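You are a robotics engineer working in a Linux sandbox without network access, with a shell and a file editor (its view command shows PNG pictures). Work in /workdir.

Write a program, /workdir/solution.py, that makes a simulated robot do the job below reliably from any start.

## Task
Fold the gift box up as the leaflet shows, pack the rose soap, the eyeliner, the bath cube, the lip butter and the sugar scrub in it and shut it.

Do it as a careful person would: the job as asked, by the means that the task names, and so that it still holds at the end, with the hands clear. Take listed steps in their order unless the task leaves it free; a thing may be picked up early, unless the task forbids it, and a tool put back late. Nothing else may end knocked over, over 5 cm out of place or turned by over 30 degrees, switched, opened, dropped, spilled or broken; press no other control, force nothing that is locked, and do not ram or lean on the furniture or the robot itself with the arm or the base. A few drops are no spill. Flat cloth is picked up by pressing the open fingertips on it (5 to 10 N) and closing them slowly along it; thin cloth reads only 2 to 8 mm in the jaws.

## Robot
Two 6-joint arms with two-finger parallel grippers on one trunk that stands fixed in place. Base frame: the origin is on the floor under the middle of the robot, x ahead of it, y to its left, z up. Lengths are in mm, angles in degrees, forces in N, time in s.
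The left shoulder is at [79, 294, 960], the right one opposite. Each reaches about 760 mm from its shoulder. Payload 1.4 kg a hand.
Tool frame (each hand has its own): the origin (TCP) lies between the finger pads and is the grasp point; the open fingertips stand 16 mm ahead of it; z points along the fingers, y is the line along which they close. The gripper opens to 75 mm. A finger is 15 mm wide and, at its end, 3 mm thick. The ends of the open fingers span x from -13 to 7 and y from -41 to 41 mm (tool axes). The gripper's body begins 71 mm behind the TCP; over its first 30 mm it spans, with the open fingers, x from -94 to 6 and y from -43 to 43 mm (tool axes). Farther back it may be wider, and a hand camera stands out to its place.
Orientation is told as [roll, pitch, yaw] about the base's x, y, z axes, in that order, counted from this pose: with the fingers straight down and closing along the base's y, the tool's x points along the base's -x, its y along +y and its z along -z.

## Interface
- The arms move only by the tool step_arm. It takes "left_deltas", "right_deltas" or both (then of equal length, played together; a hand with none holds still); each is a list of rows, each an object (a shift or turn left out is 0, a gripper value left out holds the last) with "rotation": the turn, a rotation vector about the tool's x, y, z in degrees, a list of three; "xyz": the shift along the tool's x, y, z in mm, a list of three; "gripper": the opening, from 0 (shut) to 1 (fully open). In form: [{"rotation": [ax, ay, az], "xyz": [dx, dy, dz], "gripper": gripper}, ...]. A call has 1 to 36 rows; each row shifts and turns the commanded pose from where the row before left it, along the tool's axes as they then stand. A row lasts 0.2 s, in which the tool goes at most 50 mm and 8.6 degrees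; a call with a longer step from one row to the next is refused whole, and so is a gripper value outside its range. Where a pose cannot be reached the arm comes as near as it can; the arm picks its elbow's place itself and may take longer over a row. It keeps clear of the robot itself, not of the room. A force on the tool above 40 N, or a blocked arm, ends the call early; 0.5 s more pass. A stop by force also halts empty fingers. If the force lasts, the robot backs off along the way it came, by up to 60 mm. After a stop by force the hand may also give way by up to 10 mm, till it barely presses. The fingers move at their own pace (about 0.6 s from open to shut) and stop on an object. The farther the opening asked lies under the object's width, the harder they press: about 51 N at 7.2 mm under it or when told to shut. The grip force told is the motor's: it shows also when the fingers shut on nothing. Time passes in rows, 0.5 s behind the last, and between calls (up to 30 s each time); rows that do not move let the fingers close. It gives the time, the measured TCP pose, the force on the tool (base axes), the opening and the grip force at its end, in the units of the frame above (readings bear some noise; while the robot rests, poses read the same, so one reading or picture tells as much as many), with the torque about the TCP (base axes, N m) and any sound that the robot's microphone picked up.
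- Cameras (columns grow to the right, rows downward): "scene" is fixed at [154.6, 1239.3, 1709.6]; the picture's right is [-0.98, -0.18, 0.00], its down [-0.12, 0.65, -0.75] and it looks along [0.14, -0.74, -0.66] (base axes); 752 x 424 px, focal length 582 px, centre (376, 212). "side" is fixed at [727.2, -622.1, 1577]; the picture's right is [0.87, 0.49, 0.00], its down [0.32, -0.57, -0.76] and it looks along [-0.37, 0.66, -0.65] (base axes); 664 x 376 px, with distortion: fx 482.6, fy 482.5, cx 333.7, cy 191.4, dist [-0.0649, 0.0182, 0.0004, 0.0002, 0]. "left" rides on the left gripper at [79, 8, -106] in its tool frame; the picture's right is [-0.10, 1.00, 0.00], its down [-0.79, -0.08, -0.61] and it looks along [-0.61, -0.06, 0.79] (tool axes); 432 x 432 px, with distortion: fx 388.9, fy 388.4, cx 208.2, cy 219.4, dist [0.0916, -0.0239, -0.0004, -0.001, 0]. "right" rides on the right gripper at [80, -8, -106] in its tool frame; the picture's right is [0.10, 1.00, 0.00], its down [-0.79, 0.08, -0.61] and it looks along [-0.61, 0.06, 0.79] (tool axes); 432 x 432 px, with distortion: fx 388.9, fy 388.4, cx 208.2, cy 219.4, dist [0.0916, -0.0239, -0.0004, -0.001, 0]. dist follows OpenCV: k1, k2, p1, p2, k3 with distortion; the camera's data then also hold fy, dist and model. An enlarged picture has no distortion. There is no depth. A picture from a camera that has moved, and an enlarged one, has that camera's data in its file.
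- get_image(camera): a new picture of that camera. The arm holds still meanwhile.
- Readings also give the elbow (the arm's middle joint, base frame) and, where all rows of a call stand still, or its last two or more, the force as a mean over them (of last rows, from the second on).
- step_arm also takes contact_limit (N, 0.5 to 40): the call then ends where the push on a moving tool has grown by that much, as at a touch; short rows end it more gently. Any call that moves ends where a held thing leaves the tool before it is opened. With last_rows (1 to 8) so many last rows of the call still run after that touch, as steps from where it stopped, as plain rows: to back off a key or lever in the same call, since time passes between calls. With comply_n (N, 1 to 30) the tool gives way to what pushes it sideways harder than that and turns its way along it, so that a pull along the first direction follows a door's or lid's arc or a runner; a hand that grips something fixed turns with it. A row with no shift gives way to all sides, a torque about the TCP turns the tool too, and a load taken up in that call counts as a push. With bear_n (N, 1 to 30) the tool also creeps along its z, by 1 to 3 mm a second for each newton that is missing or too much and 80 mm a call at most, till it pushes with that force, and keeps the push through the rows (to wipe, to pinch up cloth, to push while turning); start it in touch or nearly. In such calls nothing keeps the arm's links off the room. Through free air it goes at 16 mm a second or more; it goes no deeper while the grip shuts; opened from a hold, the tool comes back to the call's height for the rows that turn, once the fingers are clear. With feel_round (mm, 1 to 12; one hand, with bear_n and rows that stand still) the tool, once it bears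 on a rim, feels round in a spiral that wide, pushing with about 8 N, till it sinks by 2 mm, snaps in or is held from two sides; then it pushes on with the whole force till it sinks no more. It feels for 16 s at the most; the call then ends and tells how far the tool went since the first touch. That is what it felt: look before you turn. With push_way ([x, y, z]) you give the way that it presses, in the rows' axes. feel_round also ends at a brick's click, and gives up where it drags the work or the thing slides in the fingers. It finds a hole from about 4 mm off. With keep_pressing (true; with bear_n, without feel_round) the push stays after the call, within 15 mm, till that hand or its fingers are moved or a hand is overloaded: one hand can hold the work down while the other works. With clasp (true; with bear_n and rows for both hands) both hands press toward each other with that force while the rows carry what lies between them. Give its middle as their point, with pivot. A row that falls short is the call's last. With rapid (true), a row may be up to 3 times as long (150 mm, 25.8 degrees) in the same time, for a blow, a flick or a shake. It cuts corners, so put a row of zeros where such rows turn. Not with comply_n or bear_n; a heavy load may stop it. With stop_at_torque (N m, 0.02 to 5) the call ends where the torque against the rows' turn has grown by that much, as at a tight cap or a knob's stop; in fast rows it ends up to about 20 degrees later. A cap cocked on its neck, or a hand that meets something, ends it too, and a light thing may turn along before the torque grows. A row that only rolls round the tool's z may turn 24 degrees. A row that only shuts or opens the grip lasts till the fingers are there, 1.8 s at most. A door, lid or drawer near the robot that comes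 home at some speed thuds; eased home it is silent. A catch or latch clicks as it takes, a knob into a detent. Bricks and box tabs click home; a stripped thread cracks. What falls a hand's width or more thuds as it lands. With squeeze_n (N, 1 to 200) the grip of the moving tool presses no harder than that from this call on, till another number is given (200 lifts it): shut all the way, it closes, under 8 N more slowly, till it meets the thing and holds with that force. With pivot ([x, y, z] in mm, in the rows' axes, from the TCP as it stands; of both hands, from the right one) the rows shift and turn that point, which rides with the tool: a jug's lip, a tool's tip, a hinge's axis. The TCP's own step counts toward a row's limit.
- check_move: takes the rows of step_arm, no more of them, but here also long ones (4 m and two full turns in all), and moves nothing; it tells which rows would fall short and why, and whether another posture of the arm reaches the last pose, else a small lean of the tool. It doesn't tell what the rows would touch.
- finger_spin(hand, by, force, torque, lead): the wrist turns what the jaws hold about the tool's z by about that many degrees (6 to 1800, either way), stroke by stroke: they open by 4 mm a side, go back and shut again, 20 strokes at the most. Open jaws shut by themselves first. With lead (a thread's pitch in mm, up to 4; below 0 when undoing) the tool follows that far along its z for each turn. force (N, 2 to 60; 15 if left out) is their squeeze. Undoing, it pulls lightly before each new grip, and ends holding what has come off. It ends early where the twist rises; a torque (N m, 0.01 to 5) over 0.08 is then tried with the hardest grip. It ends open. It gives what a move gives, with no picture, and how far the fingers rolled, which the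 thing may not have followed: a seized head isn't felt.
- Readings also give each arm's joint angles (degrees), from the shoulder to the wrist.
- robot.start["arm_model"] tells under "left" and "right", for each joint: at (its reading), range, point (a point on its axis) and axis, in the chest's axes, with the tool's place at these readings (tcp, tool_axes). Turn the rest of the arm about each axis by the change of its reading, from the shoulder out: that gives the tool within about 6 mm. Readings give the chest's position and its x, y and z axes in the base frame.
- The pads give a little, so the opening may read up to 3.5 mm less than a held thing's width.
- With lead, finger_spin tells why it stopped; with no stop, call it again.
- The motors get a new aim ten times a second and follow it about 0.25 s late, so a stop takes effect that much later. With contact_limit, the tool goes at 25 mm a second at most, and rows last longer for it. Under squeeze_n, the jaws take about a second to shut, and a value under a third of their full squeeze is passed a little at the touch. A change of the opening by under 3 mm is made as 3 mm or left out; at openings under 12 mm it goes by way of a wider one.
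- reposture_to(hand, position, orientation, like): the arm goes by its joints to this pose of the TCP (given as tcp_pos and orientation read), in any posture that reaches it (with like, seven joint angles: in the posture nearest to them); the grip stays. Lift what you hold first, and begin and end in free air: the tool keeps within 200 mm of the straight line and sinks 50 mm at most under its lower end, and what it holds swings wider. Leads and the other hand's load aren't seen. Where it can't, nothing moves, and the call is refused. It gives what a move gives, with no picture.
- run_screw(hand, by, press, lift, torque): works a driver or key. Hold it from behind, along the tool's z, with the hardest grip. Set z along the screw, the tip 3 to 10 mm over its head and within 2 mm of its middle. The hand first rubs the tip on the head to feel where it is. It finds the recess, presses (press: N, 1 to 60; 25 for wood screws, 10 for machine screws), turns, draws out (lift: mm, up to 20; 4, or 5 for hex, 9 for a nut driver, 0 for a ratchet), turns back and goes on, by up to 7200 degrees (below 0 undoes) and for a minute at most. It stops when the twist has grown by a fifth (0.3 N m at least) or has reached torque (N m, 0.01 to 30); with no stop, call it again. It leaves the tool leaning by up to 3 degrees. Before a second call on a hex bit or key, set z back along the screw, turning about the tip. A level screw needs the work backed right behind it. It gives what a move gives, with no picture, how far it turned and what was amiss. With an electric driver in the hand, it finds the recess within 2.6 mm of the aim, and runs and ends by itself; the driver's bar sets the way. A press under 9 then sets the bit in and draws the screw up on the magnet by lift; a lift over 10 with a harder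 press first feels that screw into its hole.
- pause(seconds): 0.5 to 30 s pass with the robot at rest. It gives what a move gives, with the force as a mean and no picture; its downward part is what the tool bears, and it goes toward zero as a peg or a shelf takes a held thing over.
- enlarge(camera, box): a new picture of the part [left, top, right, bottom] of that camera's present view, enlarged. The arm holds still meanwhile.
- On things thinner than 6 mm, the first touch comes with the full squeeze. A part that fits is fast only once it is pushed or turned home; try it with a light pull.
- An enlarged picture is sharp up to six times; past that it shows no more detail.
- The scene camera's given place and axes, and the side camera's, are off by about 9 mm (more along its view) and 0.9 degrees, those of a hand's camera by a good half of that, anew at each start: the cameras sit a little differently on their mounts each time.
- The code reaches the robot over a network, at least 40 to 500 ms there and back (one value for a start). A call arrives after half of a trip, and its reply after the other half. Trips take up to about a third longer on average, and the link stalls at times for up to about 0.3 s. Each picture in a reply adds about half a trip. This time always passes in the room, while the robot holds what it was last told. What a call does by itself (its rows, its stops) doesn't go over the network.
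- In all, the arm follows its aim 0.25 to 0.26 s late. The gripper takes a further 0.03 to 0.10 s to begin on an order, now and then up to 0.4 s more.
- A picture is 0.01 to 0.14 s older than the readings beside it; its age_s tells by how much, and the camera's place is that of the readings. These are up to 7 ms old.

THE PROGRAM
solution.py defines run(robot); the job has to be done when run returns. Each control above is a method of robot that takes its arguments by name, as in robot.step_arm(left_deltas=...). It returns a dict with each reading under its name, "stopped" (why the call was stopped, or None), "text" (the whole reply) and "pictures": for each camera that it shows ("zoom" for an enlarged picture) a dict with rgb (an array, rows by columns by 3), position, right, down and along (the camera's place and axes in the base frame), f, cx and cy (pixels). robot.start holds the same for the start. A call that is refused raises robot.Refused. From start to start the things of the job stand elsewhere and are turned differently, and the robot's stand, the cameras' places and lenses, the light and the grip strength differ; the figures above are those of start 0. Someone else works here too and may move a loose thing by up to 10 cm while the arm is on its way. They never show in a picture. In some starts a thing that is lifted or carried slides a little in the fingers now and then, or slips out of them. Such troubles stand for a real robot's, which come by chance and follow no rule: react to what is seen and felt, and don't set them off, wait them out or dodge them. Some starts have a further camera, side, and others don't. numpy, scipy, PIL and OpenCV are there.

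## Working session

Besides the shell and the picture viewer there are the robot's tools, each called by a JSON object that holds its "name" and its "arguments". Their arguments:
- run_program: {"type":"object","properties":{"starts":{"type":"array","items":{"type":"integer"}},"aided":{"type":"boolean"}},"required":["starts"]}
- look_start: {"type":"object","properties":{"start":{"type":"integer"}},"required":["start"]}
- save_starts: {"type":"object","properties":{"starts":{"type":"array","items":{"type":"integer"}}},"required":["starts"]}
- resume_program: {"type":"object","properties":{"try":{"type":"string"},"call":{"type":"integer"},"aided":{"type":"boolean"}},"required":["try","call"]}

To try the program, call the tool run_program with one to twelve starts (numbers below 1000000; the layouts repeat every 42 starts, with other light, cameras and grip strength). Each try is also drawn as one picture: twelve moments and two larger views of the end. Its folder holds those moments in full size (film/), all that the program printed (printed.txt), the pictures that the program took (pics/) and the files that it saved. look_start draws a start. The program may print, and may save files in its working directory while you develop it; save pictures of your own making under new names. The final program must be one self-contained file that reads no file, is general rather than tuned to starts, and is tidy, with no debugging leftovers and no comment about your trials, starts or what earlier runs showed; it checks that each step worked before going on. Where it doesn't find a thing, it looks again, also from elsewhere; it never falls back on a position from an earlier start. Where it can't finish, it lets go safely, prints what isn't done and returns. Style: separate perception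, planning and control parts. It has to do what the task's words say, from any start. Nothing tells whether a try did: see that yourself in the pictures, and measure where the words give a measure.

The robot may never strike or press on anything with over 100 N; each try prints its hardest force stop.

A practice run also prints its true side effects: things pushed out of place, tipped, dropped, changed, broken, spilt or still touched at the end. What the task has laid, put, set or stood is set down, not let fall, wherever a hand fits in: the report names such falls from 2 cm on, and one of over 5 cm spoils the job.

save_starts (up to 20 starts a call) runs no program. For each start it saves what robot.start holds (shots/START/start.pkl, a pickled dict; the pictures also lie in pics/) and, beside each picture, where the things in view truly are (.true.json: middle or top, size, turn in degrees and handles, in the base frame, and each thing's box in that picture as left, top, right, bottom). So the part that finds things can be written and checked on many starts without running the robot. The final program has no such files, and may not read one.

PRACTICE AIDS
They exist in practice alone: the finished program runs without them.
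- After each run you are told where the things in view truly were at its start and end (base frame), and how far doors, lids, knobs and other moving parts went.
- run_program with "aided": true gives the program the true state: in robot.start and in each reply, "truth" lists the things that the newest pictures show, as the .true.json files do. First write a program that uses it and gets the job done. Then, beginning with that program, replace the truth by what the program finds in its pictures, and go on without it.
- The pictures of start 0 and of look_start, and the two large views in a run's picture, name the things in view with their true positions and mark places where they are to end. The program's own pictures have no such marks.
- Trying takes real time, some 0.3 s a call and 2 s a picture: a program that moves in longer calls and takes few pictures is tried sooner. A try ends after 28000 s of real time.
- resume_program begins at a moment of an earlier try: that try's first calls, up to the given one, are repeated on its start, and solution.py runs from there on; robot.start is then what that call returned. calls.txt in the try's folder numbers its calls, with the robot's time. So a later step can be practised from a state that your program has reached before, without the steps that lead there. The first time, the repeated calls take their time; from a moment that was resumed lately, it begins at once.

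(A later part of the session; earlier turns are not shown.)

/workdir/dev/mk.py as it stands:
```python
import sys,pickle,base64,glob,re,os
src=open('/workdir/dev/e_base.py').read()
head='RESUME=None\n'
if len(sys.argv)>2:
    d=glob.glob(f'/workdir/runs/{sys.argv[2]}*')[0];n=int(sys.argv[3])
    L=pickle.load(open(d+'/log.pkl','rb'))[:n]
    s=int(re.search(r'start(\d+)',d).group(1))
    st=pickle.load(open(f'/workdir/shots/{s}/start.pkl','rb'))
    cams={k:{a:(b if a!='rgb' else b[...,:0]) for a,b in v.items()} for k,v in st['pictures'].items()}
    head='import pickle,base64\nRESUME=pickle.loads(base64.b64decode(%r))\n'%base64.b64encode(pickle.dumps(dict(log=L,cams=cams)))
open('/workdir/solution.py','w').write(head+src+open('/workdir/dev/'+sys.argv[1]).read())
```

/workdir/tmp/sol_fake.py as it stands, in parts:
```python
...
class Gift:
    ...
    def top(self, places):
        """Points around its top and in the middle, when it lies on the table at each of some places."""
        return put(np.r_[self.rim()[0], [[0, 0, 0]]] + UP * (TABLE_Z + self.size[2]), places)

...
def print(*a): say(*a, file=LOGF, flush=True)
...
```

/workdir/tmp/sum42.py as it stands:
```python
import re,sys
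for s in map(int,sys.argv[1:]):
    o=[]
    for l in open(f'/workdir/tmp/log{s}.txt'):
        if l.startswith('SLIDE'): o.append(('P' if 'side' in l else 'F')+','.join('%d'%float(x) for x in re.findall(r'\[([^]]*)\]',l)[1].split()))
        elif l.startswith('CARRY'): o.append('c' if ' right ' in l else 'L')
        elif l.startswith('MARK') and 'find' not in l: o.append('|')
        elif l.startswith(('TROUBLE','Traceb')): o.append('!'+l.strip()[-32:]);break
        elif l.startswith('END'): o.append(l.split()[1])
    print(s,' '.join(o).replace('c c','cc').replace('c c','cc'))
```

View /workdir/tmp/edges.png

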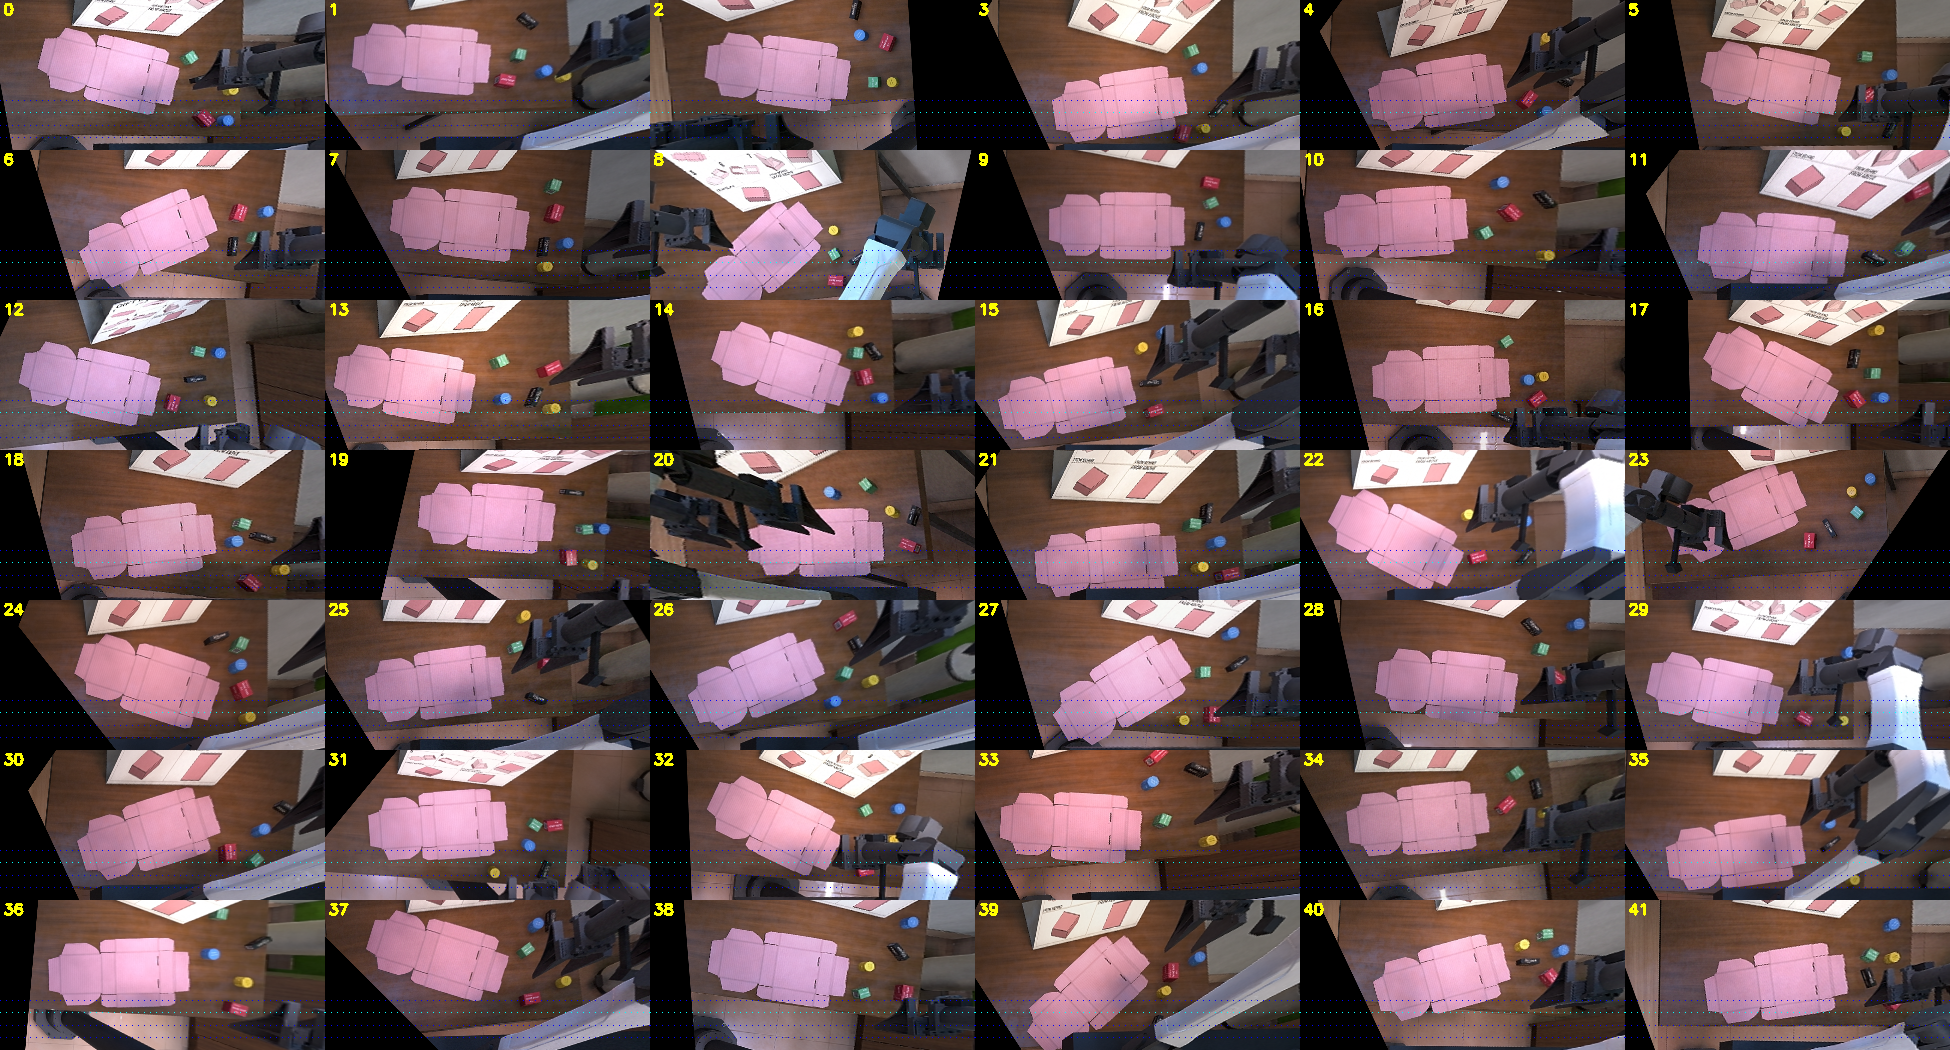

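```bash
cd /workdir && cat src/h_folds.py
```

```text
# ======================================================================================
# Planning: folding with one hand
# ======================================================================================
# A crease keeps about two thirds of what it is bent beyond 15 degrees, so each flap is bent well past upright.

HOLD = 21.0
HOVER = 72.0


def rest_angle(peak):
    return max(0.65 * (peak - 15), 0.0)


@dataclass(frozen=True)
class Flap:
    """A flap that one hand can fold: the panel it hangs on, its creases, and spots on its crease and edge."""
    parent: str
    creases: tuple
    hinge: tuple
    edge: tuple
    spots: tuple
    peak: float

    def section(self, box, spot=0.0):
        """Point on the crease, outward direction, length and angle of the flap at a spot along it."""
        outward = flat(PANELS[self.creases[0]].outward)
        along = spot * np.abs(cross(outward, UP))[:2]
        hinge, edge = box.on(self.parent, *(self.hinge + along)), box.on(self.creases[-1], *(self.edge + along))
        outward, chord = box.axes @ outward, edge - hinge
        return hinge + UP * CARD / 2, outward, np.linalg.norm(chord), np.degrees(np.arctan2(chord[2], chord @ outward))

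    def angle(self, box):
        return self.section(box)[3]


FLAPS = {"inner": Flap("front", ("top", "inner"), (0, -139.5), (0, -197.4), (0, -12, 12), 150),
         "tuck": Flap("lid", ("tuck",), (0, 302.4), (0, 347.3), (0, -25, 25), 112)}
for _name, _sign in (("right", 1), ("left", -1)):
    FLAPS[_name + " side"] = Flap("base", (_name + " side",), (81.5 * _sign, 0), (134.6 * _sign, 0), (0, -40, 40), 148)
    FLAPS[_name + " wing"] = Flap("lid", (_name + " wing",), (76.8 * _sign, 237), (122.2 * _sign, 237), (0, -25, 25), 150)


@dataclass(frozen=True, eq=False)
class Stroke:
    """One hand bends a flap: the inner finger holds the card down, the outer one carries the flap's edge up.

    The hand tilts, as far as `top`, about the inner fingertip, which stands `inside` the crease.
    """
    side: str
    flap: Flap
    spot: float
    hinge: np.ndarray
    outward: np.ndarray
    length: float
    angle: float
    top: float
    lean: float
    flip: int

    def renewed(self, box):
        hinge, outward, _, _ = self.flap.section(box, self.spot)
        return replace(self, hinge=hinge, outward=outward)

    def at(self, tilt, width, load=0.0):
        contact = np.array([7 * np.sign(self.lean), -self.flip * (width / 2 + 2.5), 0])
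        anchor = self.hinge - self.outward * (self.inside + 2.5)
        return Step(Pose.placing(contact, anchor, hand_axes(self.outward, tilt, self.lean, self.flip)), width, -load * UP, contact)

    @property
    def hover(self):
        return self.start.shifted(UP * HOVER)

    def press(self):
        return self.start.pressing(-7 * UP).line(self.start.pressing(-self.load * UP), 2)

    def release(self):
        opened = self.at(self.last_tilt, JAWS)
        return (self.steps()[-1].line(opened.pressing(-7 * UP), 4) + [opened]
                + opened.line(self.at(self.last_tilt / 2, JAWS).shifted(UP * HOVER / 2), 4) + [replace(self.hover, opening=JAWS)])

    def key_steps(self):
        return [self.at(self.top + 4, self.start.opening, self.load), self.start.pressing(-self.load * UP), self.at(self.top, JAWS), self.hover]

    def room(self, world):
        return world.room(self.side, self.key_steps(), (self.flap.parent, *self.flap.creases))


class Pry(Stroke):
    """The stroke for a flap that lies low: its edge is squeezed toward the crease and sticks to the outer pad."""
    inside, load, squeeze, best_top, seconds = 2.0, HOLD, 14.0, 50, 0

    @property
    def outcome(self):
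        return self.angle + 14, 12

    @property
    def span(self):
        return self.inside + self.length * cosd(self.angle)

    @property
    def first_tilt(self):
        """The tilt at which the inner fingertip is on the card and the outer one on the table."""
        return -np.degrees(CARD / (self.span + 7))

    @property
    def last_tilt(self):
        return self.top

    @property
    def start(self):
        return self.at(self.first_tilt, self.span + 7)

    @property
    def peak(self):
        return self.angle + self.top

    def steps(self):
        gripped = self.at(self.first_tilt, self.span, HOLD)
        seated = replace(gripped, contact=gripped.contact * [1, -1, 1])
        way = [self.start.pressing(-HOLD * UP), gripped]
        if self.angle < 4:
            way += gripped.line(seated, 2) + seated.line(gripped, 2)
        way += [self.at(tilt, self.span - 2, HOLD) for tilt in (0, 4, 8, 13, *np.linspace(18, self.top, int(self.top / 7)))]
        return [replace(step, opening=self.span - 18) for step in way]


class Sweep(Stroke):
    """The stroke for a flap that stands half up: the outer finger sweeps it over toward the inner one."""

    @property
    def squeeze(self):
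        return 17.0 if self.flap.peak > 100 else 6.0

    @property
    def seconds(self):
        return 5 if self.peak > 139 else 2 if self.flap.peak < 100 else 0

    @property
    def outcome(self):
        return (83, 4) if self.flap.peak < 100 else (max(rest_angle(self.peak) - 3, self.angle), 12)

    @property
    def load(self):
        return HOLD if self.inside < 36 else 14.0

    @property
    def best_top(self):
        return 25 if self.flap.peak < 100 else 45 if self.inside < 36 else 35

    @property
    def inside(self):
        return min(JAWS - 7 - self.length * cosd(self.angle), self.length + 4, 52)

    @property
    def last_tilt(self):
        return self.bends()[-1][0]

    @property
    def start(self):
        return self.at(0, JAWS)

    @property
    def peak(self):
        return self.flap.peak if self.inside * sind(self.top) > 16 else min(self.flap.peak, 92 + self.top)

    def width(self, tilt, angle):
        """The jaws' width at which the outer finger holds the flap at an angle."""
        if angle - tilt <= 90:
            return self.inside * cosd(tilt) + self.length * cosd(angle - tilt) + 1.5 * sind(angle - tilt) - 3 * sind(tilt)
        return (self.inside * sind(angle) + 1.5) / sind(angle - tilt)

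    def bends(self):
        """Tilt of the hand and angle of the flap along the stroke; at first the flap's edge sticks to the pad."""
        tilts = np.linspace(0, self.top, int(self.top / 4) + 2)
        carried = tilts + np.degrees(np.arcsin(np.minimum(sind(self.angle) + self.inside * sind(tilts) / self.length, 0.8)))
        way = [(tilt, max(angle, self.angle)) for tilt, angle in zip(tilts, carried) if angle < self.peak]
        radius = 0.72 * self.length
        for angle in np.linspace(way[-1][1], self.peak, int((self.peak - way[-1][1]) / 5) + 2)[1:]:
            tilt = np.degrees(np.arctan2(radius * sind(angle), self.inside + radius * cosd(angle)))
            way.append((min(self.top, tilt) if angle > 130 else self.top, angle))
        return way

    def steps(self):
        way = []
        for tilt, angle in self.bends():
            over = np.clip((angle - 100) / 40, 0, 1)
            step = self.at(tilt, self.width(tilt, angle), self.load + over * (HOLD + 2 - self.load))
            way.append(replace(step, opening=max(step.opening - 8 - 8 * over, 0)))
        return self.start.pressing(-self.load * UP).line(way[0], 3) + way[1:]


def plan_stroke(world, flap, side="left"):
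    """The stroke that bends a flap well, in a posture in which the arm is not too stiff to dose its push."""
    best, kind = Plan(), Pry if flap.angle(world.box) < 30 else Sweep
    for lean, spot, flip in itertools.product((0, 15, -15, 30), flap.spots, (1, -1)):
        stroke = kind(side, flap, spot, *flap.section(world.box, spot), 0, lean, flip)
        if joint_room(world.models[side].posture(stroke.start.pose)) < 3:
            continue
        cost = (0.4 * abs(lean) + 0.04 * abs(spot)
                + (12 if kind is Pry else 6) * max(world.stiffness(side, stroke.start) - 1.8, 0))
        for top in range(stroke.best_top, 20, -5):
            if cost >= best.cost:
                break
            stroke = replace(stroke, top=top)
            room = stroke.room(world.alone(side))
            if room > 0 and cost + 0.3 * max(10 - room, 0) < best.cost:
                best = Plan(cost + 0.3 * max(10 - room, 0), (stroke,))
            cost += 5
    return best
```

```bash
cd /workdir && grep -v "look\|sight\|  mark\| move " runs/050_start65/log.txt | grep -v "w7[45].[0-9]/75" | sed -E "s/ (lbe|lfe|rbe|rfe)=[-0-9]+(\([-+0-9]+\))?//g" | cut -c1-125 | head -64
```

```text
MARK find_box 25 t55 wall98 cpu5 553,228,22 
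TROUBLE 99 the sugar scrub can't be found
TROUBLE 145 the sugar scrub can't be found
MARK find_gifts 188 t290 wall530 cpu23 553,228,22 
PLAN 188 0s Pry ls a0 in2 top30 lean0 K1.8
  touch #196 t306 l [-111.1   39.5    2.9] tilt-2.7 F [-1  0 10] w62.0/62 g0 | 553,228,22 
  insist #197 t315 l [-95.5  36.1  12.3] tilt28.2 F [ 3 -2 20] w37.9/37 g0 | 550,228,23 
SEEN n2 541,230,22 
PLAN 201 0s Pry ls a2 in2 top30 lean0 K1.8
  touch #206 t328 l [-110.3   41.9    2.8] tilt-2.6 F [-2  1  7] w62.0/62 g0 | 548,228,23 ls=2
  insist #207 t337 l [-96.4  38.2  13.1] tilt28.6 F [ 2 -1 18] w38.6/37 g0 | 543,228,23 ls=2
SEEN n2 535,230,22 
PLAN 211 0s Pry ls a4 in2 top30 lean0 K1.9
  touch #216 t351 l [-111.7   41.4    2.8] tilt-2.4 F [-2  1 10] w62.0/62 g0 | 542,228,23 ls=4
  insist #217 t360 l [-92.2  37.   13.1] tilt27.6 F [ 6 -1 20] w37.8/37 g0 | 540,227,23 ls=8
SEEN n2 532,229,22 ls=8
PLAN 221 0s Pry ls a8 in2 top30 lean0 K1.7
  touch #226 t377 l [-109.     0.8    3.3] tilt-2.6 F [-2  0 11] w61.9/62 g0 | 538,227,22 ls=8
  insist #227 t386 l [-92.9  -4.3  15.4] tilt28.1 F [ 3 -3 23] w49.6/37 g11 | 538,227,22 ls=35
SEEN n2 527,230,22 ls=12
PLAN 231 0s Pry ls a12 in2 top30 lean0 K1.7
  touch #237 t402 l [-110.     0.6    3.6] tilt-2.8 F [-2  0 11] w60.8/61 g0 | 533,228,22 ls=14
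  insist #238 t409 l [-95.2  -3.6  15.7] tilt27.7 F [ 4 -3 22] w48.9/36 g10 | 532,228,22 ls=44
SEEN n2 523,230,21 ls=17
PLAN 242 0s Pry ls a17 in2 top30 lean0 K1.8
  touch #250 t425 l [-108.4    0.1    3.3] tilt-2.8 F [-2  1 10] w59.6/60 g0 | 530,228,22 ls=17
  insist #251 t430 l [-94.9  -4.7  15.7] tilt27.8 F [ 3 -3 22] w47.3/35 g14 | 529,227,22 ls=49
SEEN n2 520,230,21 ls=21
PLAN 255 0s Pry ls a21 in2 top30 lean0 K1.8
  touch #261 t448 l [-108.2    0.8    2.8] tilt-2.8 F [-1  0  8] w58.7/59 g0 | 527,228,21 ls=22
  insist #262 t456 l [-94.   -4.5  15.6] tilt27.8 F [ 4 -2 21] w46.1/34 g8 | 526,227,21 ls=53
SEEN n2 519,229,21 ls=24
PLAN 266 0s Pry ls a24 in2 top30 lean0 K1.8
  touch #274 t471 l [-108.3    0.     2.8] tilt-2.8 F [-1  0  7] w57.8/58 g0 | 524,227,21 ls=24
  insist #275 t479 l [-94.5  -3.3  14.8] tilt27.9 F [ 3 -3 20] w44.9/33 g10 | 523,226,21 ls=56
SEEN n2 515,229,21 ls=25
PLAN 279 0s Pry ls a25 in2 top30 lean0 K1.8
  touch #286 t492 l [-107.4    0.2    3.4] tilt-3.0 F [0 0 8] w57.0/57 g0 | 521,227,21 ls=26
  insist #287 t500 l [-92.8  -3.2  15.6] tilt28.2 F [ 2 -3 20] w44.0/32 g11 | 520,226,21 ls=59
SEEN n2 511,228,20 ls=27
PLAN 291 0s Pry ls a27 in2 top30 lean0 K1.9
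  touch #298 t513 l [-107.    -0.9    3.5] tilt-3.1 F [-2  0 11] w55.9/56 g0 | 518,226,21 ls=28
  insist #299 t517 l [-93.5  -3.9  14.8] tilt27.6 F [ 2 -3 19] w41.9/31 g9 | 516,225,21 ls=63
SEEN n2 509,227,20 ls=29
PLAN 303 0s Pry ls a29 in2 top30 lean0 K1.9
  touch #310 t532 l [-107.1   -0.1    3.5] tilt-3.1 F [-2  1  7] w56.0/56 g0 | 514,225,20 ls=30
  STOP 311 stopped in row 3 (left hand): the force on the tool passed its limit at 40 N (the readings []
  insist #311 t534 l [-103.1    0.4    2.9] tilt-4.1 F [ 2 -1  5] w34.2/34 g3 | 512,224,20 ls=45
SEEN n2 510,228,20 ls=30
PLAN 316 0s Pry ls a30 in2 top30 lean0 K1.9
  touch #321 t546 l [-109.     0.1    2.7] tilt-3.1 F [ 1  0 11] w54.7/55 g0 | 517,226,21 ls=30
  STOP 322 stopped in row 3 (left hand): the force on the tool passed its limit at 40 N (the readings []
  insist #322 t549 l [-102.5    1.     2.4] tilt-4.4 F [ 0 -1  8] w35.0/35 g3 | 515,224,20 ls=44
SEEN n2 515,229,21 ls=30
TROUBLE 327 the left side doesn't stay up
SEEN n2 515,229,21 ls=30
MARK find_gifts 347 t588 wall1231 cpu43 522,227,21 ls=31
PLAN 347 0s Pry rs a0 in2 top50 lean-15 K0.8
  touch #353 t598 l [111.9  -7.2   7.7] tilt-3.4 F [ 0  3 11] w62.2/62 g0 | 522,227,21 ls=30
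  insist #354 t604 l [91.4  3.  21.2] tilt49.2 F [ 5  1 14] w36.3/37 g0 | 521,227,21 ls=30
SEEN n2 516,228,21 ls=30
PLAN 358 0s Pry rs a0 in2 top50 lean-15 K0.8
  touch #364 t618 l [112.   -6.4   7. ] tilt-2.6 F [-3  2 12] w61.7/62 g0 | 522,226,21 ls=30
  insist #365 t624 l [94.8  2.3 21.7] tilt49.4 F [-6  3 22] w35.6/37 g0 | 522,226,21 ls=30
```

```bash
cd /workdir && cat > tmp/t72.py <<'E'
import re,glob,sys
rows=[]
for f in sorted(sum((glob.glob(f'runs/{r}_start*/log.txt') for r in sys.argv[1:]),[])):
    L=open(f).read().split('\n'); out=[]
    for i,l in enumerate(L):
        m=re.match(r'PLAN (\d+) \S+ (Pry|Sweep) (\w+) a(-?\d+) in(\d+) top(\d+) lean(-?\d+) K([\d.]+)',l)
        if not m: continue
        blk=[]
        for x in L[i+1:]:
            blk.append(x)
            if x.startswith('SEEN'): break
        ins=[x for x in blk if x.startswith('  insist')]
        if not ins: continue
        pos=re.search(r'\| (\d+),(-?\d+),(-?\d+)',ins[0]); fl=m[3]
        pk=max([int(v) for x in ins for v in re.findall(r' %s=(-?\d+)'%fl,x)] or [0])
        tch=[x for x in blk if x.startswith('  touch')]
        z=re.search(r'\[.*?(-?[\d.]+) *\] tilt(-?[\d.]+)',tch[0]) if tch else None
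        stop='!' if any('limit' in x for x in blk) else ''
        key=(fl,m[2][0],m[6],m[7])
        if not out or out[-1][0]!=key: out.append([key,f"{fl}:{m[2][0]} t{m[6]} l{m[7]} K{m[8]} @{pos[1]},{pos[2]},{pos[3]}" if m[2]=='Pry' else f"S t{m[6]}",[]])
        out[-1][2].append(f"{m[4]}>{pk}{stop}")
    print(f.split('/')[1]); 
    line=''
    for k,h,v in out:
        if k[1]=='P' and line and not line.strip().startswith(k[0]): print(line); line=''
        line+='  '+h+' '+' '.join(v)
    print(line)
E
python3 tmp/t72.py 050 | cut -c1-330
```

```text
050_start42
  rs:P t50 l0 K0.9 @439,259,-14 -0>53 22>82  S t45 36>138  S t35 82>141
  ls:P t35 l-15 K2.3 @429,260,-15 0>3 3>41 14>53 24>64 30>89  S t35 44>126  S t30 74>130  S t25 76>135
  inn:P t50 l0 K1.2 @459,268,-11 0>49  S t25 72>92  S t25 74>92
  lw:P t35 l-15 K2.0 @396,176,2 0>0 0>39 13>54 22>66  S t35 32>127  S t30 74>158
  rw:P t50 l0 K1.1 @398,174,0 0>13 11>68  S t45 33>151
  tuc:P t50 l0 K1.5 @392,172,0 1>53 23>79  S t45 38>126
050_start43
  ls:P t25 l0 K2.1 @512,309,-5 0>6 6>32 8>37 13>42 16>46 19>49 20>50 22>52  ls:P t30 l-15 K2.1 @499,311,-5 24>60 29>77  S t25 42>109 54>107 55>116 59>118  S t25 68>135  S t25 80>136
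  rs:P t50 l-15 K0.7 @501,178,19 1>18 19>74  S t45 35>138  S t35 81>143
  inn:P t50 l30 K0.9 @495,180,19 1>48  S t25 71>92  S t25 75>92
  lw:P t30 l0 K2.2 @464,179,1 1>7 6>41 16>52 21>56 25>61 28>89  S t30 44>119  S t25 68>119 70>162
  rw:P t50 l-15 K0.8 @468,177,-3 0>52  rw:P t50 l0 K0.9 @505,46,10 21>76  S t45 38>153
  tuc:P t50 l0 K1.5 @506,47,10 0>52 22>79  S t45 39>127
050_start44
  ls:P t30 l0 K2.1 @456,143,-9 0>7 7>40 12>46 19>53 22>57 25>60 27>63 30>84  S t30 45>120 62>135  S t25 79>137 81>136
  rs:P t50 l0 K0.9 @440,133,-1 1>8 8>60 26>83  S t45 40>139  S t35 81>143
  inn:P t50 l15 K1.1 @441,132,-1 1>48  S t25 78>92  S t25 75>92
  lw:P t30 l-15 K2.0 @434,89,-7 0>34 11>46 19>55 24>60 27>65  S t35 31>130  S t30 72>158
  rw:P t50 l0 K1.0 @429,92,-6 0>54 23>82  S t45 40>158
  tuc:P t50 l0 K1.4 @424,90,-5 1>53 22>79  S t45 39>128
050_start53
  rs:P t50 l0 K1.2 @321,124,-5 0>53 23>79  S t45 37>136  S t35 79>141
  ls:P t35 l0 K2.1 @347,91,-1 0>38 11>50 18>59 26>40! 27>87  S t35 43>134  S t30 71>138 82>138
  inn:P t50 l15 K1.0 @376,99,1 -0>48  S t25 81>92  S t25 71>92
  lw:P t35 l-15 K2.3 @389,181,2 1>3 3>39 14>55 24>65 29>92  S t35 45>79  S t30 47>114 67>160
  rw:P t50 l0 K1.0 @407,173,-6 1>6 7>60 28>106  S t35 53>120 74>159
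  tuc:P t50 l0 K1.5 @384,166,-1 1>52 22>78  S t45 37>127
050_start54
  rs:P t50 l0 K1.3 @385,325,-13 0>8 10>62 29>104  S t45 52>140
  ls:P t40 l-15 K2.3 @380,326,-14 0>43 16>61 29>81  S t45 42>138  S t35 81>139
  inn:P t50 l0 K2.1 @386,322,-13 0>50  S t25 73>92
  lw:P t40 l-15 K2.3 @394,175,2 -0>0 0>0 1>0 1>44 15>63 29>89  S t35 50>78 51>132  S t30 72>157
  rw:P t50 l0 K1.0 @410,176,-3 0>54 22>81  S t45 40>158
  tuc:P t50 l0 K1.3 @411,179,-4 -0>53 24>80  S t45 39>126
050_start55
  rs:P t50 l0 K1.1 @414,363,-8 -0>5 4>13 12>68  S t45 32>138  S t35 81>141
  ls:P t40 l-15 K2.4 @406,362,-9 0>43 16>60 28>73  S t40 36>134  S t35 79>118 81>139
  inn:P t50 l0 K1.7 @426,360,-8 0>47  S t25 75>92  S t25 73>92
  lw:P t40 l0 K2.6 @394,221,1 1>44 18>63 30>99  S t35 50>70  S t30 50>112 64>146
  rw:P t50 l0 K1.0 @411,211,-10 1>54 22>82  S t45 41>159
  tuc:P t50 l0 K1.0 @412,214,-10 1>52 23>79  S t45 40>125
050_start56
  ls:P t30 l-15 K1.8 @477,154,-18 -0>34 10>44 18>52 23>57 26>61 29>65  S t30 33>103  S t25 53>118 60>133 69>136 80>136
  rs:P t50 l0 K0.9 @443,178,-11 0>20 20>77  S t45 37>138  S t35 82>143
  inn:P t50 l15 K1.4 @440,180,-11 1>52  S t25 77>92  S t25 73>92
  lw:P t35 l0 K2.6 @420,174,-4 1>38 14>45 19>54 24>64  S t35 30>138  S t30 75>159
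  rw:P t50 l0 K1.0 @420,174,-5 -0>54 22>80  S t45 41>159
  tuc:P t50 l0 K1.2 @428,178,-5 1>53 23>78  S t45 37>127
050_start65
  ls:P t30 l0 K1.8 @550,228,23 0>2 2>4 4>8 8>35 12>44 17>49 21>53 24>56 25>59 27>63 29>45! 30>44!
  rs:P t50 l-15 K0.8 @521,227,21 0>0 0>0 1>0 -0>0 0>0 0>0 0>0 0>0 1>0 1>0 0>0 0>0 0>0 1>0 0>0 0>0 1>0 1>0 0>0 1>0 0>0 0>0 0>0 1>0! 1>0 1>0 1>0 1>0 1>0 1>0 1>0  rs:P t50 l0 K0.9 @488,120,8 1>0! 0>0 1>0 1>0 1>0
050_start68
  rs:P t50 l0 K1.0 @452,261,23 0>10 10>63 29>89  S t45 42>140  S t35 82>142
  ls:P t35 l0 K2.1 @436,252,23 0>4 4>39 13>53 22>62 29>69  S t35 34>116 58>135  S t30 79>138
  inn:P t50 l15 K1.1 @442,258,24 0>47  S t25 77>92  S t25 74>92
  lw:P t40 l-15 K2.5 @396,136,1 0>44 14>60 27>75  S t35 37>126 76>166
  rw:P t50 l0 K1.2 @389,134,0 1>12 12>68  S t45 30>150
  tuc:P t50 l0 K1.7 @390,135,0 1>53 23>78  S t45 37>129
050_start75
  rs:P t50 l0 K1.0 @423,309,-5 -0>13 14>68  S t45 32>138  S t35 81>140
  ls:P t35 l-15 K2.3 @416,306,-5 0>38 12>48 19>56 24>61 28>68  S t35 33>127 63>136  S t30 81>139
  inn:P t50 l0 K1.4 @419,308,-4 0>48  S t25 78>92  S t25 75>92
  lw:P t45 l-15 K2.8 @412,71,18 0>0 1>0
050_start77
  rs:P t50 l0 K1.4 @350,242,7 -0>52 21>78  S t45 36>137  S t35 80>142
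  ls:P t45 l0 K2.3 @379,181,20 1>48 19>41 20>69  S t45 32>89  S t35 54>135 79>141
  inn:P t50 l0 K1.0 @397,192,23 0>47  S t25 78>92  S t25 77>92
  lw:P t40 l-15 K2.6 @400,137,1 0>44 16>64 29>77  S t40 38>145  S t35 80>161
  rw:P t50 l0 K1.2 @396,136,2 -0>11 8>65 29>88  S t45 41>160
  tuc:P t50 l0 K1.8 @395,135,2 1>53 22>79  S t45 37>127
050_start79
  ls:P t30 l-15 K2.1 @488,233,-19 0>33  ls:P t30 l0 K2.4 @485,234,-19 10>45 18>53  ls:P t35 l-15 K2.2 @480,235,-20 24>63 30>71  S t30 35>121  S t25 61>134 77>136 81>137
  rs:P t50 l0 K0.9 @435,228,0 0>53 24>81  S t45 37>139  S t35 81>141
  inn:P t50 l15 K1.4 @425,227,0 1>47  S t25 76>92  S t25 73>92
  lw:P t30 l0 K2.2 @435,225,1 1>33 9>43 16>53 22>58  lw:P t35 l0 K2.5 @431,226,2 26>68  S t30 33>122  S t35 61>160
  rw:P t50 l0 K1.0 @431,222,2 0>11 8>65  S t45 30>150
  tuc:P t50 l0 K1.2 @436,225,2 1>53 25>79  S t45 39>128
```

```bash
cd /workdir && cat > tmp/t73.py <<'E'
import re,glob,sys
import numpy as np
for f in sorted(sum((glob.glob(f'runs/{r}_start*/log.txt') for r in sys.argv[2:]),[])):
    L=open(f).read().split('\n'); n=0
    for i,l in enumerate(L):
        m=re.match(r'PLAN (\d+) \S+ (Pry) (\w+) a(-?\d+) in(\d+) top(\d+) lean(-?\d+) K([\d.]+)',l)
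        if not m or int(m[4])>2 or m[3] not in sys.argv[1].split(','): continue
        blk=[]
        for x in L[i+1:]:
            blk.append(x)
            if x.startswith('SEEN'): break
        ins=[x for x in blk if x.startswith('  insist')]; tch=[x for x in blk if x.startswith('  touch')]
        if not ins: continue
        n+=1
        if n>7 and n%8: continue
        pk=max([int(v) for x in ins for v in re.findall(r' %s=(-?\d+)'%m[3],x)] or [0])
        g=lambda x: re.sub(' +',' ',x.split(' l ')[1].split('|')[0])
        bp=lambda x: x.split('|')[1].split()[0]
        print(f.split('/')[1][-2:], m[3],'l'+m[7],'K'+m[8],'>%2d'%pk, g(tch[0]).split(' w')[0],'|',g(ins[0]),bp(tch[0]),bp(ins[0]))
E
python3 tmp/t73.py rs,rw 050 048
```

```text
t1 rs l0 K1.1 > 8 [111.2 0.5 2.7] tilt-2.9 F [ 2 -1 10] | [99.1 -1.5 20.1] tilt49.9 F [ 1 2 16] w35.1/37 g0  421,314,0 422,314,0
t1 rw l0 K1.1 >55 [101.9 236.3 2.8] tilt-3.3 F [-4 -1 8] | [ 93.6 235. 25. ] tilt51.1 F [ 5 1 13] w40.3/29 g14  422,176,3 421,176,3
12 rs l0 K1.3 >11 [109.5 0.5 2. ] tilt-2.8 F [ 0 -2 6] | [102.1 0. 17.6] tilt32.9 F [-1 0 2] w48.0/48 g0  389,325,-13 387,325,-13
18 rs l0 K1.0 >53 [109.8 -1.1 3.8] tilt-2.3 F [ 3 -2 11] | [97.1 -3.9 26.9] tilt50.6 F [ 5 5 17] w48.6/37 g13  385,137,7 383,136,7
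18 rw l0 K1.3 >54 [102.1 237.9 2.4] tilt-3.1 F [-2 -1 8] | [ 95.3 234.2 23.5] tilt51.9 F [ 5 2 13] w41.0/29 g9  385,142,4 386,142,4
21 rs l0 K1.4 >52 [111.8 -41.8 2.8] tilt-2.8 F [-1 1 6] | [ 99. -41.9 27.6] tilt49.9 F [ 4 3 19] w48.7/37 g14  308,177,5 309,177,5
21 rw l0 K1.2 >54 [103.2 236.6 2.6] tilt-3.2 F [0 0 6] | [ 94.7 233.5 23.7] tilt51.6 F [ 5 1 14] w41.2/29 g11  399,141,2 400,141,2
41 rs l0 K0.9 >53 [112. 1.7 2.2] tilt-2.5 F [-1 -1 7] | [98.5 -1.3 26.1] tilt50.3 F [ 2 3 20] w48.5/37 g13  411,112,10 412,112,10
41 rw l0 K1.2 >16 [101.1 237.5 1.6] tilt-3.5 F [-3 0 7] | [ 84.9 232.9 19.2] tilt49.8 F [ 6 1 12] w31.8/29 g0  420,138,3 418,135,3
42 rs l0 K0.9 >53 [112.5 -2. 1.9] tilt-2.4 F [2 0 7] | [100.1 0. 24.7] tilt51.1 F [ 0 -3 18] w48.4/37 g13  437,259,-14 439,259,-14
42 rw l0 K1.1 >13 [103.2 237.8 3.2] tilt-3.3 F [-3 -1 8] | [ 83.8 236.1 17.8] tilt49.0 F [ 4 2 10] w28.5/29 g0  401,177,0 398,174,0
43 rs l-15 K0.7 >18 [112.3 -5.3 4.4] tilt-2.8 F [-5 0 7] | [93.5 0.6 22.8] tilt50.2 F [ 3 -1 12] w36.4/37 g0  503,176,19 501,178,19
43 rw l-15 K0.8 >52 [103.9 220.6 5.1] tilt-3.1 F [-7 0 6] | [ 99.6 220.3 25.3] tilt50.7 F [-9 -2 26] w40.7/29 g12  467,177,-3 468,177,-3
44 rs l0 K0.9 > 8 [111.3 -1.2 3.8] tilt-2.6 F [0 2 5] | [99.2 -1.1 21.1] tilt49.6 F [ 4 0 13] w36.7/37 g0  440,133,-1 440,133,-1
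44 rw l0 K1.0 >54 [100.5 240.8 1.2] tilt-3.2 F [-4 -1 7] | [ 93.3 239.3 23.7] tilt52.1 F [ 4 0 13] w40.2/29 g11  429,93,-6 429,92,-6
53 rs l0 K1.2 >53 [110.1 0.9 2.6] tilt-2.9 F [-4 2 12] | [100.8 0.4 25.3] tilt50.8 F [ 5 4 17] w48.8/37 g9  319,124,-5 321,124,-5
53 rw l0 K1.0 > 6 [105. 237.1 3.5] tilt-2.8 F [-2 0 5] | [ 87.8 234.6 18.6] tilt49.4 F [ 4 1 10] w29.2/29 g0  408,175,-6 407,173,-6
54 rs l0 K1.3 > 8 [109.6 0.1 2.9] tilt-2.7 F [-2 0 7] | [90.4 -1.3 21.8] tilt49.1 F [ 4 0 11] w37.4/37 g0  389,325,-13 385,325,-13
54 rw l0 K1.0 >54 [101.9 261.2 2.3] tilt-3.2 F [2 3 7] | [ 91.9 262.7 22.2] tilt50.2 F [ 0 -4 19] w40.6/29 g13  410,176,-3 410,176,-3
55 rs l0 K1.1 > 5 [111.3 0.5 3.2] tilt-2.9 F [ 0 -1 7] | [95.8 -2.4 23.1] tilt49.6 F [ 4 1 10] w36.8/37 g0  414,364,-8 414,363,-8
55 rw l0 K1.0 >54 [106.1 212.7 2.2] tilt-2.8 F [-7 -1 6] | [ 93.6 215.4 24.9] tilt51.3 F [ 3 0 14] w40.6/29 g12  411,212,-10 411,211,-10
56 rs l0 K0.9 >20 [110.2 -2.1 1.3] tilt-2.9 F [-6 2 5] | [92.5 -0.3 19. ] tilt49.5 F [-2 0 4] w38.4/38 g0  443,178,-11 443,178,-11
56 rw l0 K1.0 >54 [103.4 238.9 2.3] tilt-3.2 F [-4 -2 9] | [ 96.1 239.1 22.1] tilt51.3 F [-6 -2 24] w41.2/29 g13  418,174,-5 420,174,-5
65 rs l-15 K0.8 > 0 [111.9 -7.2 7.7] tilt-3.4 F [ 0 3 11] | [91.4 3. 21.2] tilt49.2 F [ 5 1 14] w36.3/37 g0  522,227,21 521,227,21
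65 rs l-15 K0.8 > 0 [112. -6.4 7. ] tilt-2.6 F [-3 2 12] | [94.8 2.3 21.7] tilt49.4 F [-6 3 22] w35.6/37 g0  522,226,21 522,226,21
65 rs l-15 K0.8 > 0 [111. 31.9 7.6] tilt-2.5 F [-5 1 8] | [91.3 43.5 20.8] tilt49.3 F [ 5 0 12] w36.0/37 g0  527,216,19 526,216,19
65 rs l-15 K0.7 > 0 [110.7 32.9 6.6] tilt-3.1 F [-4 1 8] | [90.4 44.3 19.9] tilt49.0 F [ 3 2 12] w36.0/37 g0  526,215,19 522,215,19
65 rs l-15 K0.7 > 0 [110.5 -7.1 7.6] tilt-2.9 F [ 1 4 11] | [91.9 3.3 20.3] tilt49.1 F [ 5 1 12] w36.0/37 g0  523,214,19 522,214,19
65 rs l-15 K0.7 > 0 [109.6 -6.6 6.4] tilt-3.2 F [-1 3 9] | [90.7 1.5 20.3] tilt49.6 F [ 1 1 16] w37.1/37 g0  523,212,19 523,212,19
65 rs l-15 K0.7 > 0 [108.9 -7.8 6.5] tilt-3.2 F [-7 2 10] | [87. 3.2 20. ] tilt49.2 F [ 5 0 11] w37.0/37 g0  524,211,19 523,211,19
65 rs l-15 K0.7 > 0 [110.4 -6.8 6.5] tilt-2.9 F [-6 2 8] | [90.2 2.7 20. ] tilt49.6 F [ 4 0 13] w37.0/37 g0  523,211,19 523,211,19
65 rs l-15 K0.7 > 0 [108.1 -8.1 7.4] tilt-3.3 F [-6 4 12] | [89.4 0. 21. ] tilt49.2 F [ 6 -2 10] w37.1/37 g0  502,140,10 501,140,10
65 rs l-15 K0.7 > 0 [110. 32.7 7.4] tilt-3.2 F [ 0 2 11] | [91.8 36. 17.4] tilt44.7 F [-2 1 4] w37.9/38 g0  503,125,7 505,122,7
65 rs l0 K0.9 > 0 [109.9 40.2 6. ] tilt-3.2 F [-6 2 10] | [98.8 44.6 14.5] tilt34.2 F [-1 1 4] w38.2/38 g0  489,120,8 488,120,8
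68 rs l0 K1.0 >10 [110.4 0.2 3. ] tilt-2.8 F [-6 0 10] | [94.4 1.1 22.5] tilt49.7 F [ 5 1 11] w39.2/37 g0  455,260,23 452,261,23
68 rw l0 K1.2 >12 [102.4 237.2 3.2] tilt-2.9 F [-1 -1 7] | [ 81.7 232.8 19. ] tilt49.1 F [ 4 1 10] w29.6/29 g0  392,137,0 389,134,0
75 rs l0 K1.0 >13 [111.1 -0.6 2.9] tilt-2.6 F [-5 0 8] | [90.2 -2.4 19.9] tilt49.6 F [ 3 2 11] w37.7/37 g0  427,310,-5 423,309,-5
77 rs l0 K1.4 >52 [110.6 -0.6 2. ] tilt-2.8 F [-1 -1 9] | [99.5 -4.1 25.2] tilt50.2 F [ 2 3 16] w48.6/37 g14  351,242,7 350,242,7
77 rw l0 K1.2 >11 [102.3 237.6 2.9] tilt-3.1 F [-1 -1 9] | [ 87.1 233.8 20. ] tilt49.9 F [ 4 2 12] w31.5/29 g0  398,138,2 396,136,2
79 rs l0 K0.9 >53 [113.8 0. 4.3] tilt-2.6 F [-2 0 8] | [101.7 -2.2 26.8] tilt50.6 F [ 2 3 17] w49.2/37 g10  433,229,0 435,228,0
79 rw l0 K1.0 >11 [101.7 237.8 3.1] tilt-3.1 F [-1 -2 9] | [ 92. 235.5 20.1] tilt50.7 F [ 4 0 13] w31.6/29 g0  430,223,2 431,222,2
```

```bash
cd /workdir && sed -n 75,120p dev2/harness.py | cut -c1-240; cat dev2/mk.py dev2/all.py; cat tmp/fake.py | cut -c1-200 | tail -25; python3 tmp/sum42.py 33 34 39; cat tmp/all42.sh
```

```text
def begin(robot, cls):
    if RESUME is None:
        st = robot.start
        DEV['start'] = {**{k: v for k, v in st.items() if k not in ('pictures', 'arm_model', 'truth')}, 'pictures': {n: {**p, 'rgb': p['rgb'].shape} for n, p in st['pictures'].items()}}
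        for t in st.get('truth') or []: DEV['truth'][tname(t['name'])] = dict(t, call=0)
        return cls(robot)
    R = pickle.loads(RESUME[1]); DEV['calls'] = RESUME[0]; DEV['start'] = R['start']; DEV['truth'] = R['truth']
    job = cls(_Start(robot, {**R['start'], 'pictures': {n: {**p, 'rgb': np.zeros(p['rgb'], np.uint8)} for n, p in R['start']['pictures'].items()}}))
    h = job.hands; h.reading.update(R['reading']); h.reading.update(robot.start); h.aims, h.trims, h.jaws = R['aims'], R['trims'], R['jaws']
    job.belief.mean, job.belief.covariance = R['mean'], R['cov']; vars(job).update(R['job'])
    job.table = Table.__new__(Table); job.table.reaches = R['table']
    for g, d in zip(job.gifts, R['gifts']): vars(g).update(d)
    return job
def true_gifts(job):
    for g in job.gifts:
        t = DEV['truth'].get(g.name)
        if t: g.place = np.array([*t['centre'][:2], t['yaw']]) + np.r_[(job.box.place - tplace())[:2], 0]; g.level = t['foot_top_z'][0]
def true_angles(job, spread=2):
    for n, a in tangles().items():
        if n in INDEX and abs(job.box[n] - a) > 1.5 and DEV['truth'][n]['call'] == DEV['calls']: job.belief.expect_angle(n, a, spread)
def dump():
    pickle.dump({k: DEV[k] for k in ('views', 'marks', 'log')}, open('dev.pkl', 'wb'))
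def wrap_run(body, cls):
    def run(robot):
        try: JOB.append(begin(robot, cls)); body(JOB[0])
        except Exception: print(traceback.format_exc()); say(traceback.format_exc()[-300:])
        finally: dump()
    return run
def snap(job, name, tag, box=None):
    h = job.hands; r = h._call('enlarge', camera=name, box=box) if box else h._call('get_image', camera=name)
    DEV['snaps'] = DEV.get('snaps', 0) + 1
    cv2.imwrite('s%03d_%s.png' % (DEV['snaps'], tag), r['pictures']['zoom' if box else name]['rgb'][..., ::-1])
import sys,pickle,glob
src=''.join(open(f).read() for f in sorted(glob.glob('/workdir/src/*.py')))
if len(sys.argv)>1:
    res=None
    if len(sys.argv)>2:
        d=[f'/workdir/runs/{sys.argv[2]}']
        M=pickle.load(open(d[0]+'/dev.pkl','rb'))['marks'];n=int(sys.argv[3]);res=(n,M[n])
    src+=open('/workdir/dev2/harness.py').read()+'RESUME=%r\n'%(res,)+open('/workdir/dev2/common.py').read()+open('/workdir/dev2/'+sys.argv[1]).read()
open('/workdir/solution.py','w').write(src);compile(src,'s','exec')
run = whole(TASKS[:2] if RESUME else ())
                if 'gripper' in r: s.r[h+'_width']=max(75*r['gripper'],R.floor)
                q=G['solve_joints'](h,s.p[h].backed(-16));s.r[h+'_joint angles']=list(np.insert(q,2,0))
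                if G['joint_room'](q)<0: print('LIMIT',q)
        s.r['time']+=.2*max(len(k.get(h+'_deltas',[])) for h in s.p)+.7;return dict(s.r)
    def get_image(s,camera): return dict(s.r,pictures={camera:st['pictures'][camera]})
    def enlarge(s,camera,box): return dict(s.r,pictures={'zoom':st['pictures'][camera]})
    def pause(s,seconds): return dict(s.r)
def _look(job,name,reach=0):
    B=job.belief;n=G['BOX_VALUES'];B.covariance[:n]=0;B.covariance[:,:n]=0;B.loosen(np.arange(n),np.ones(n)*.5);return .9
G['Worker'].look=_look;G['RESCUE']=False;G['fresh']=lambda:{}
def _sight(job,g,view):
    if g.place is not None: return 1,g.place,g.level
    t=T[g.name];return 1,np.array([*t['centre'][:2],t['yaw']])+np.r_[(job.box.place-G['tplace']())[:2],0],740.
G['Carrier'].sight=_sight
_r=G['Carrier'].reach_for
def _rf(job,*a):
    p=_r(job,*a);R.floor=p[0].width;return p
G['Carrier'].reach_for=_rf;R.floor=0
G['hook'](G['Carrier'],'carry',after=lambda*a:setattr(R,'floor',0))
def _ck(h,*a): h.clicks+=1
G['hook'](G['Hands'],'grip',after=_ck)
if len(sys.argv)>2: G['Worker'].look_well=lambda job,*a:_look(job,0)
G['LOGF']=open('/workdir/tmp/log%d.txt'%s,'w')
G['dump']=lambda:pickle.dump(dict(marks=G['DEV']['marks']),open('/workdir/tmp/dev%d.pkl'%s,'wb'))
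G['run'](R())
33 | c P435,90,-10 | c | | P435,0,20 | cc L c L ccc | | t888
34 | c L P455,45,-10 | | P435,135,0 | P455,-45,0 | cccccc | | t865
39 | cc !ind no way to carry the eyeliner
cd /workdir; for s in "$@"; do echo $s; done | OMP_NUM_THREADS=1 xargs -P2 -I{} python3 tmp/fake.py {} q >/dev/null 2>&1
```

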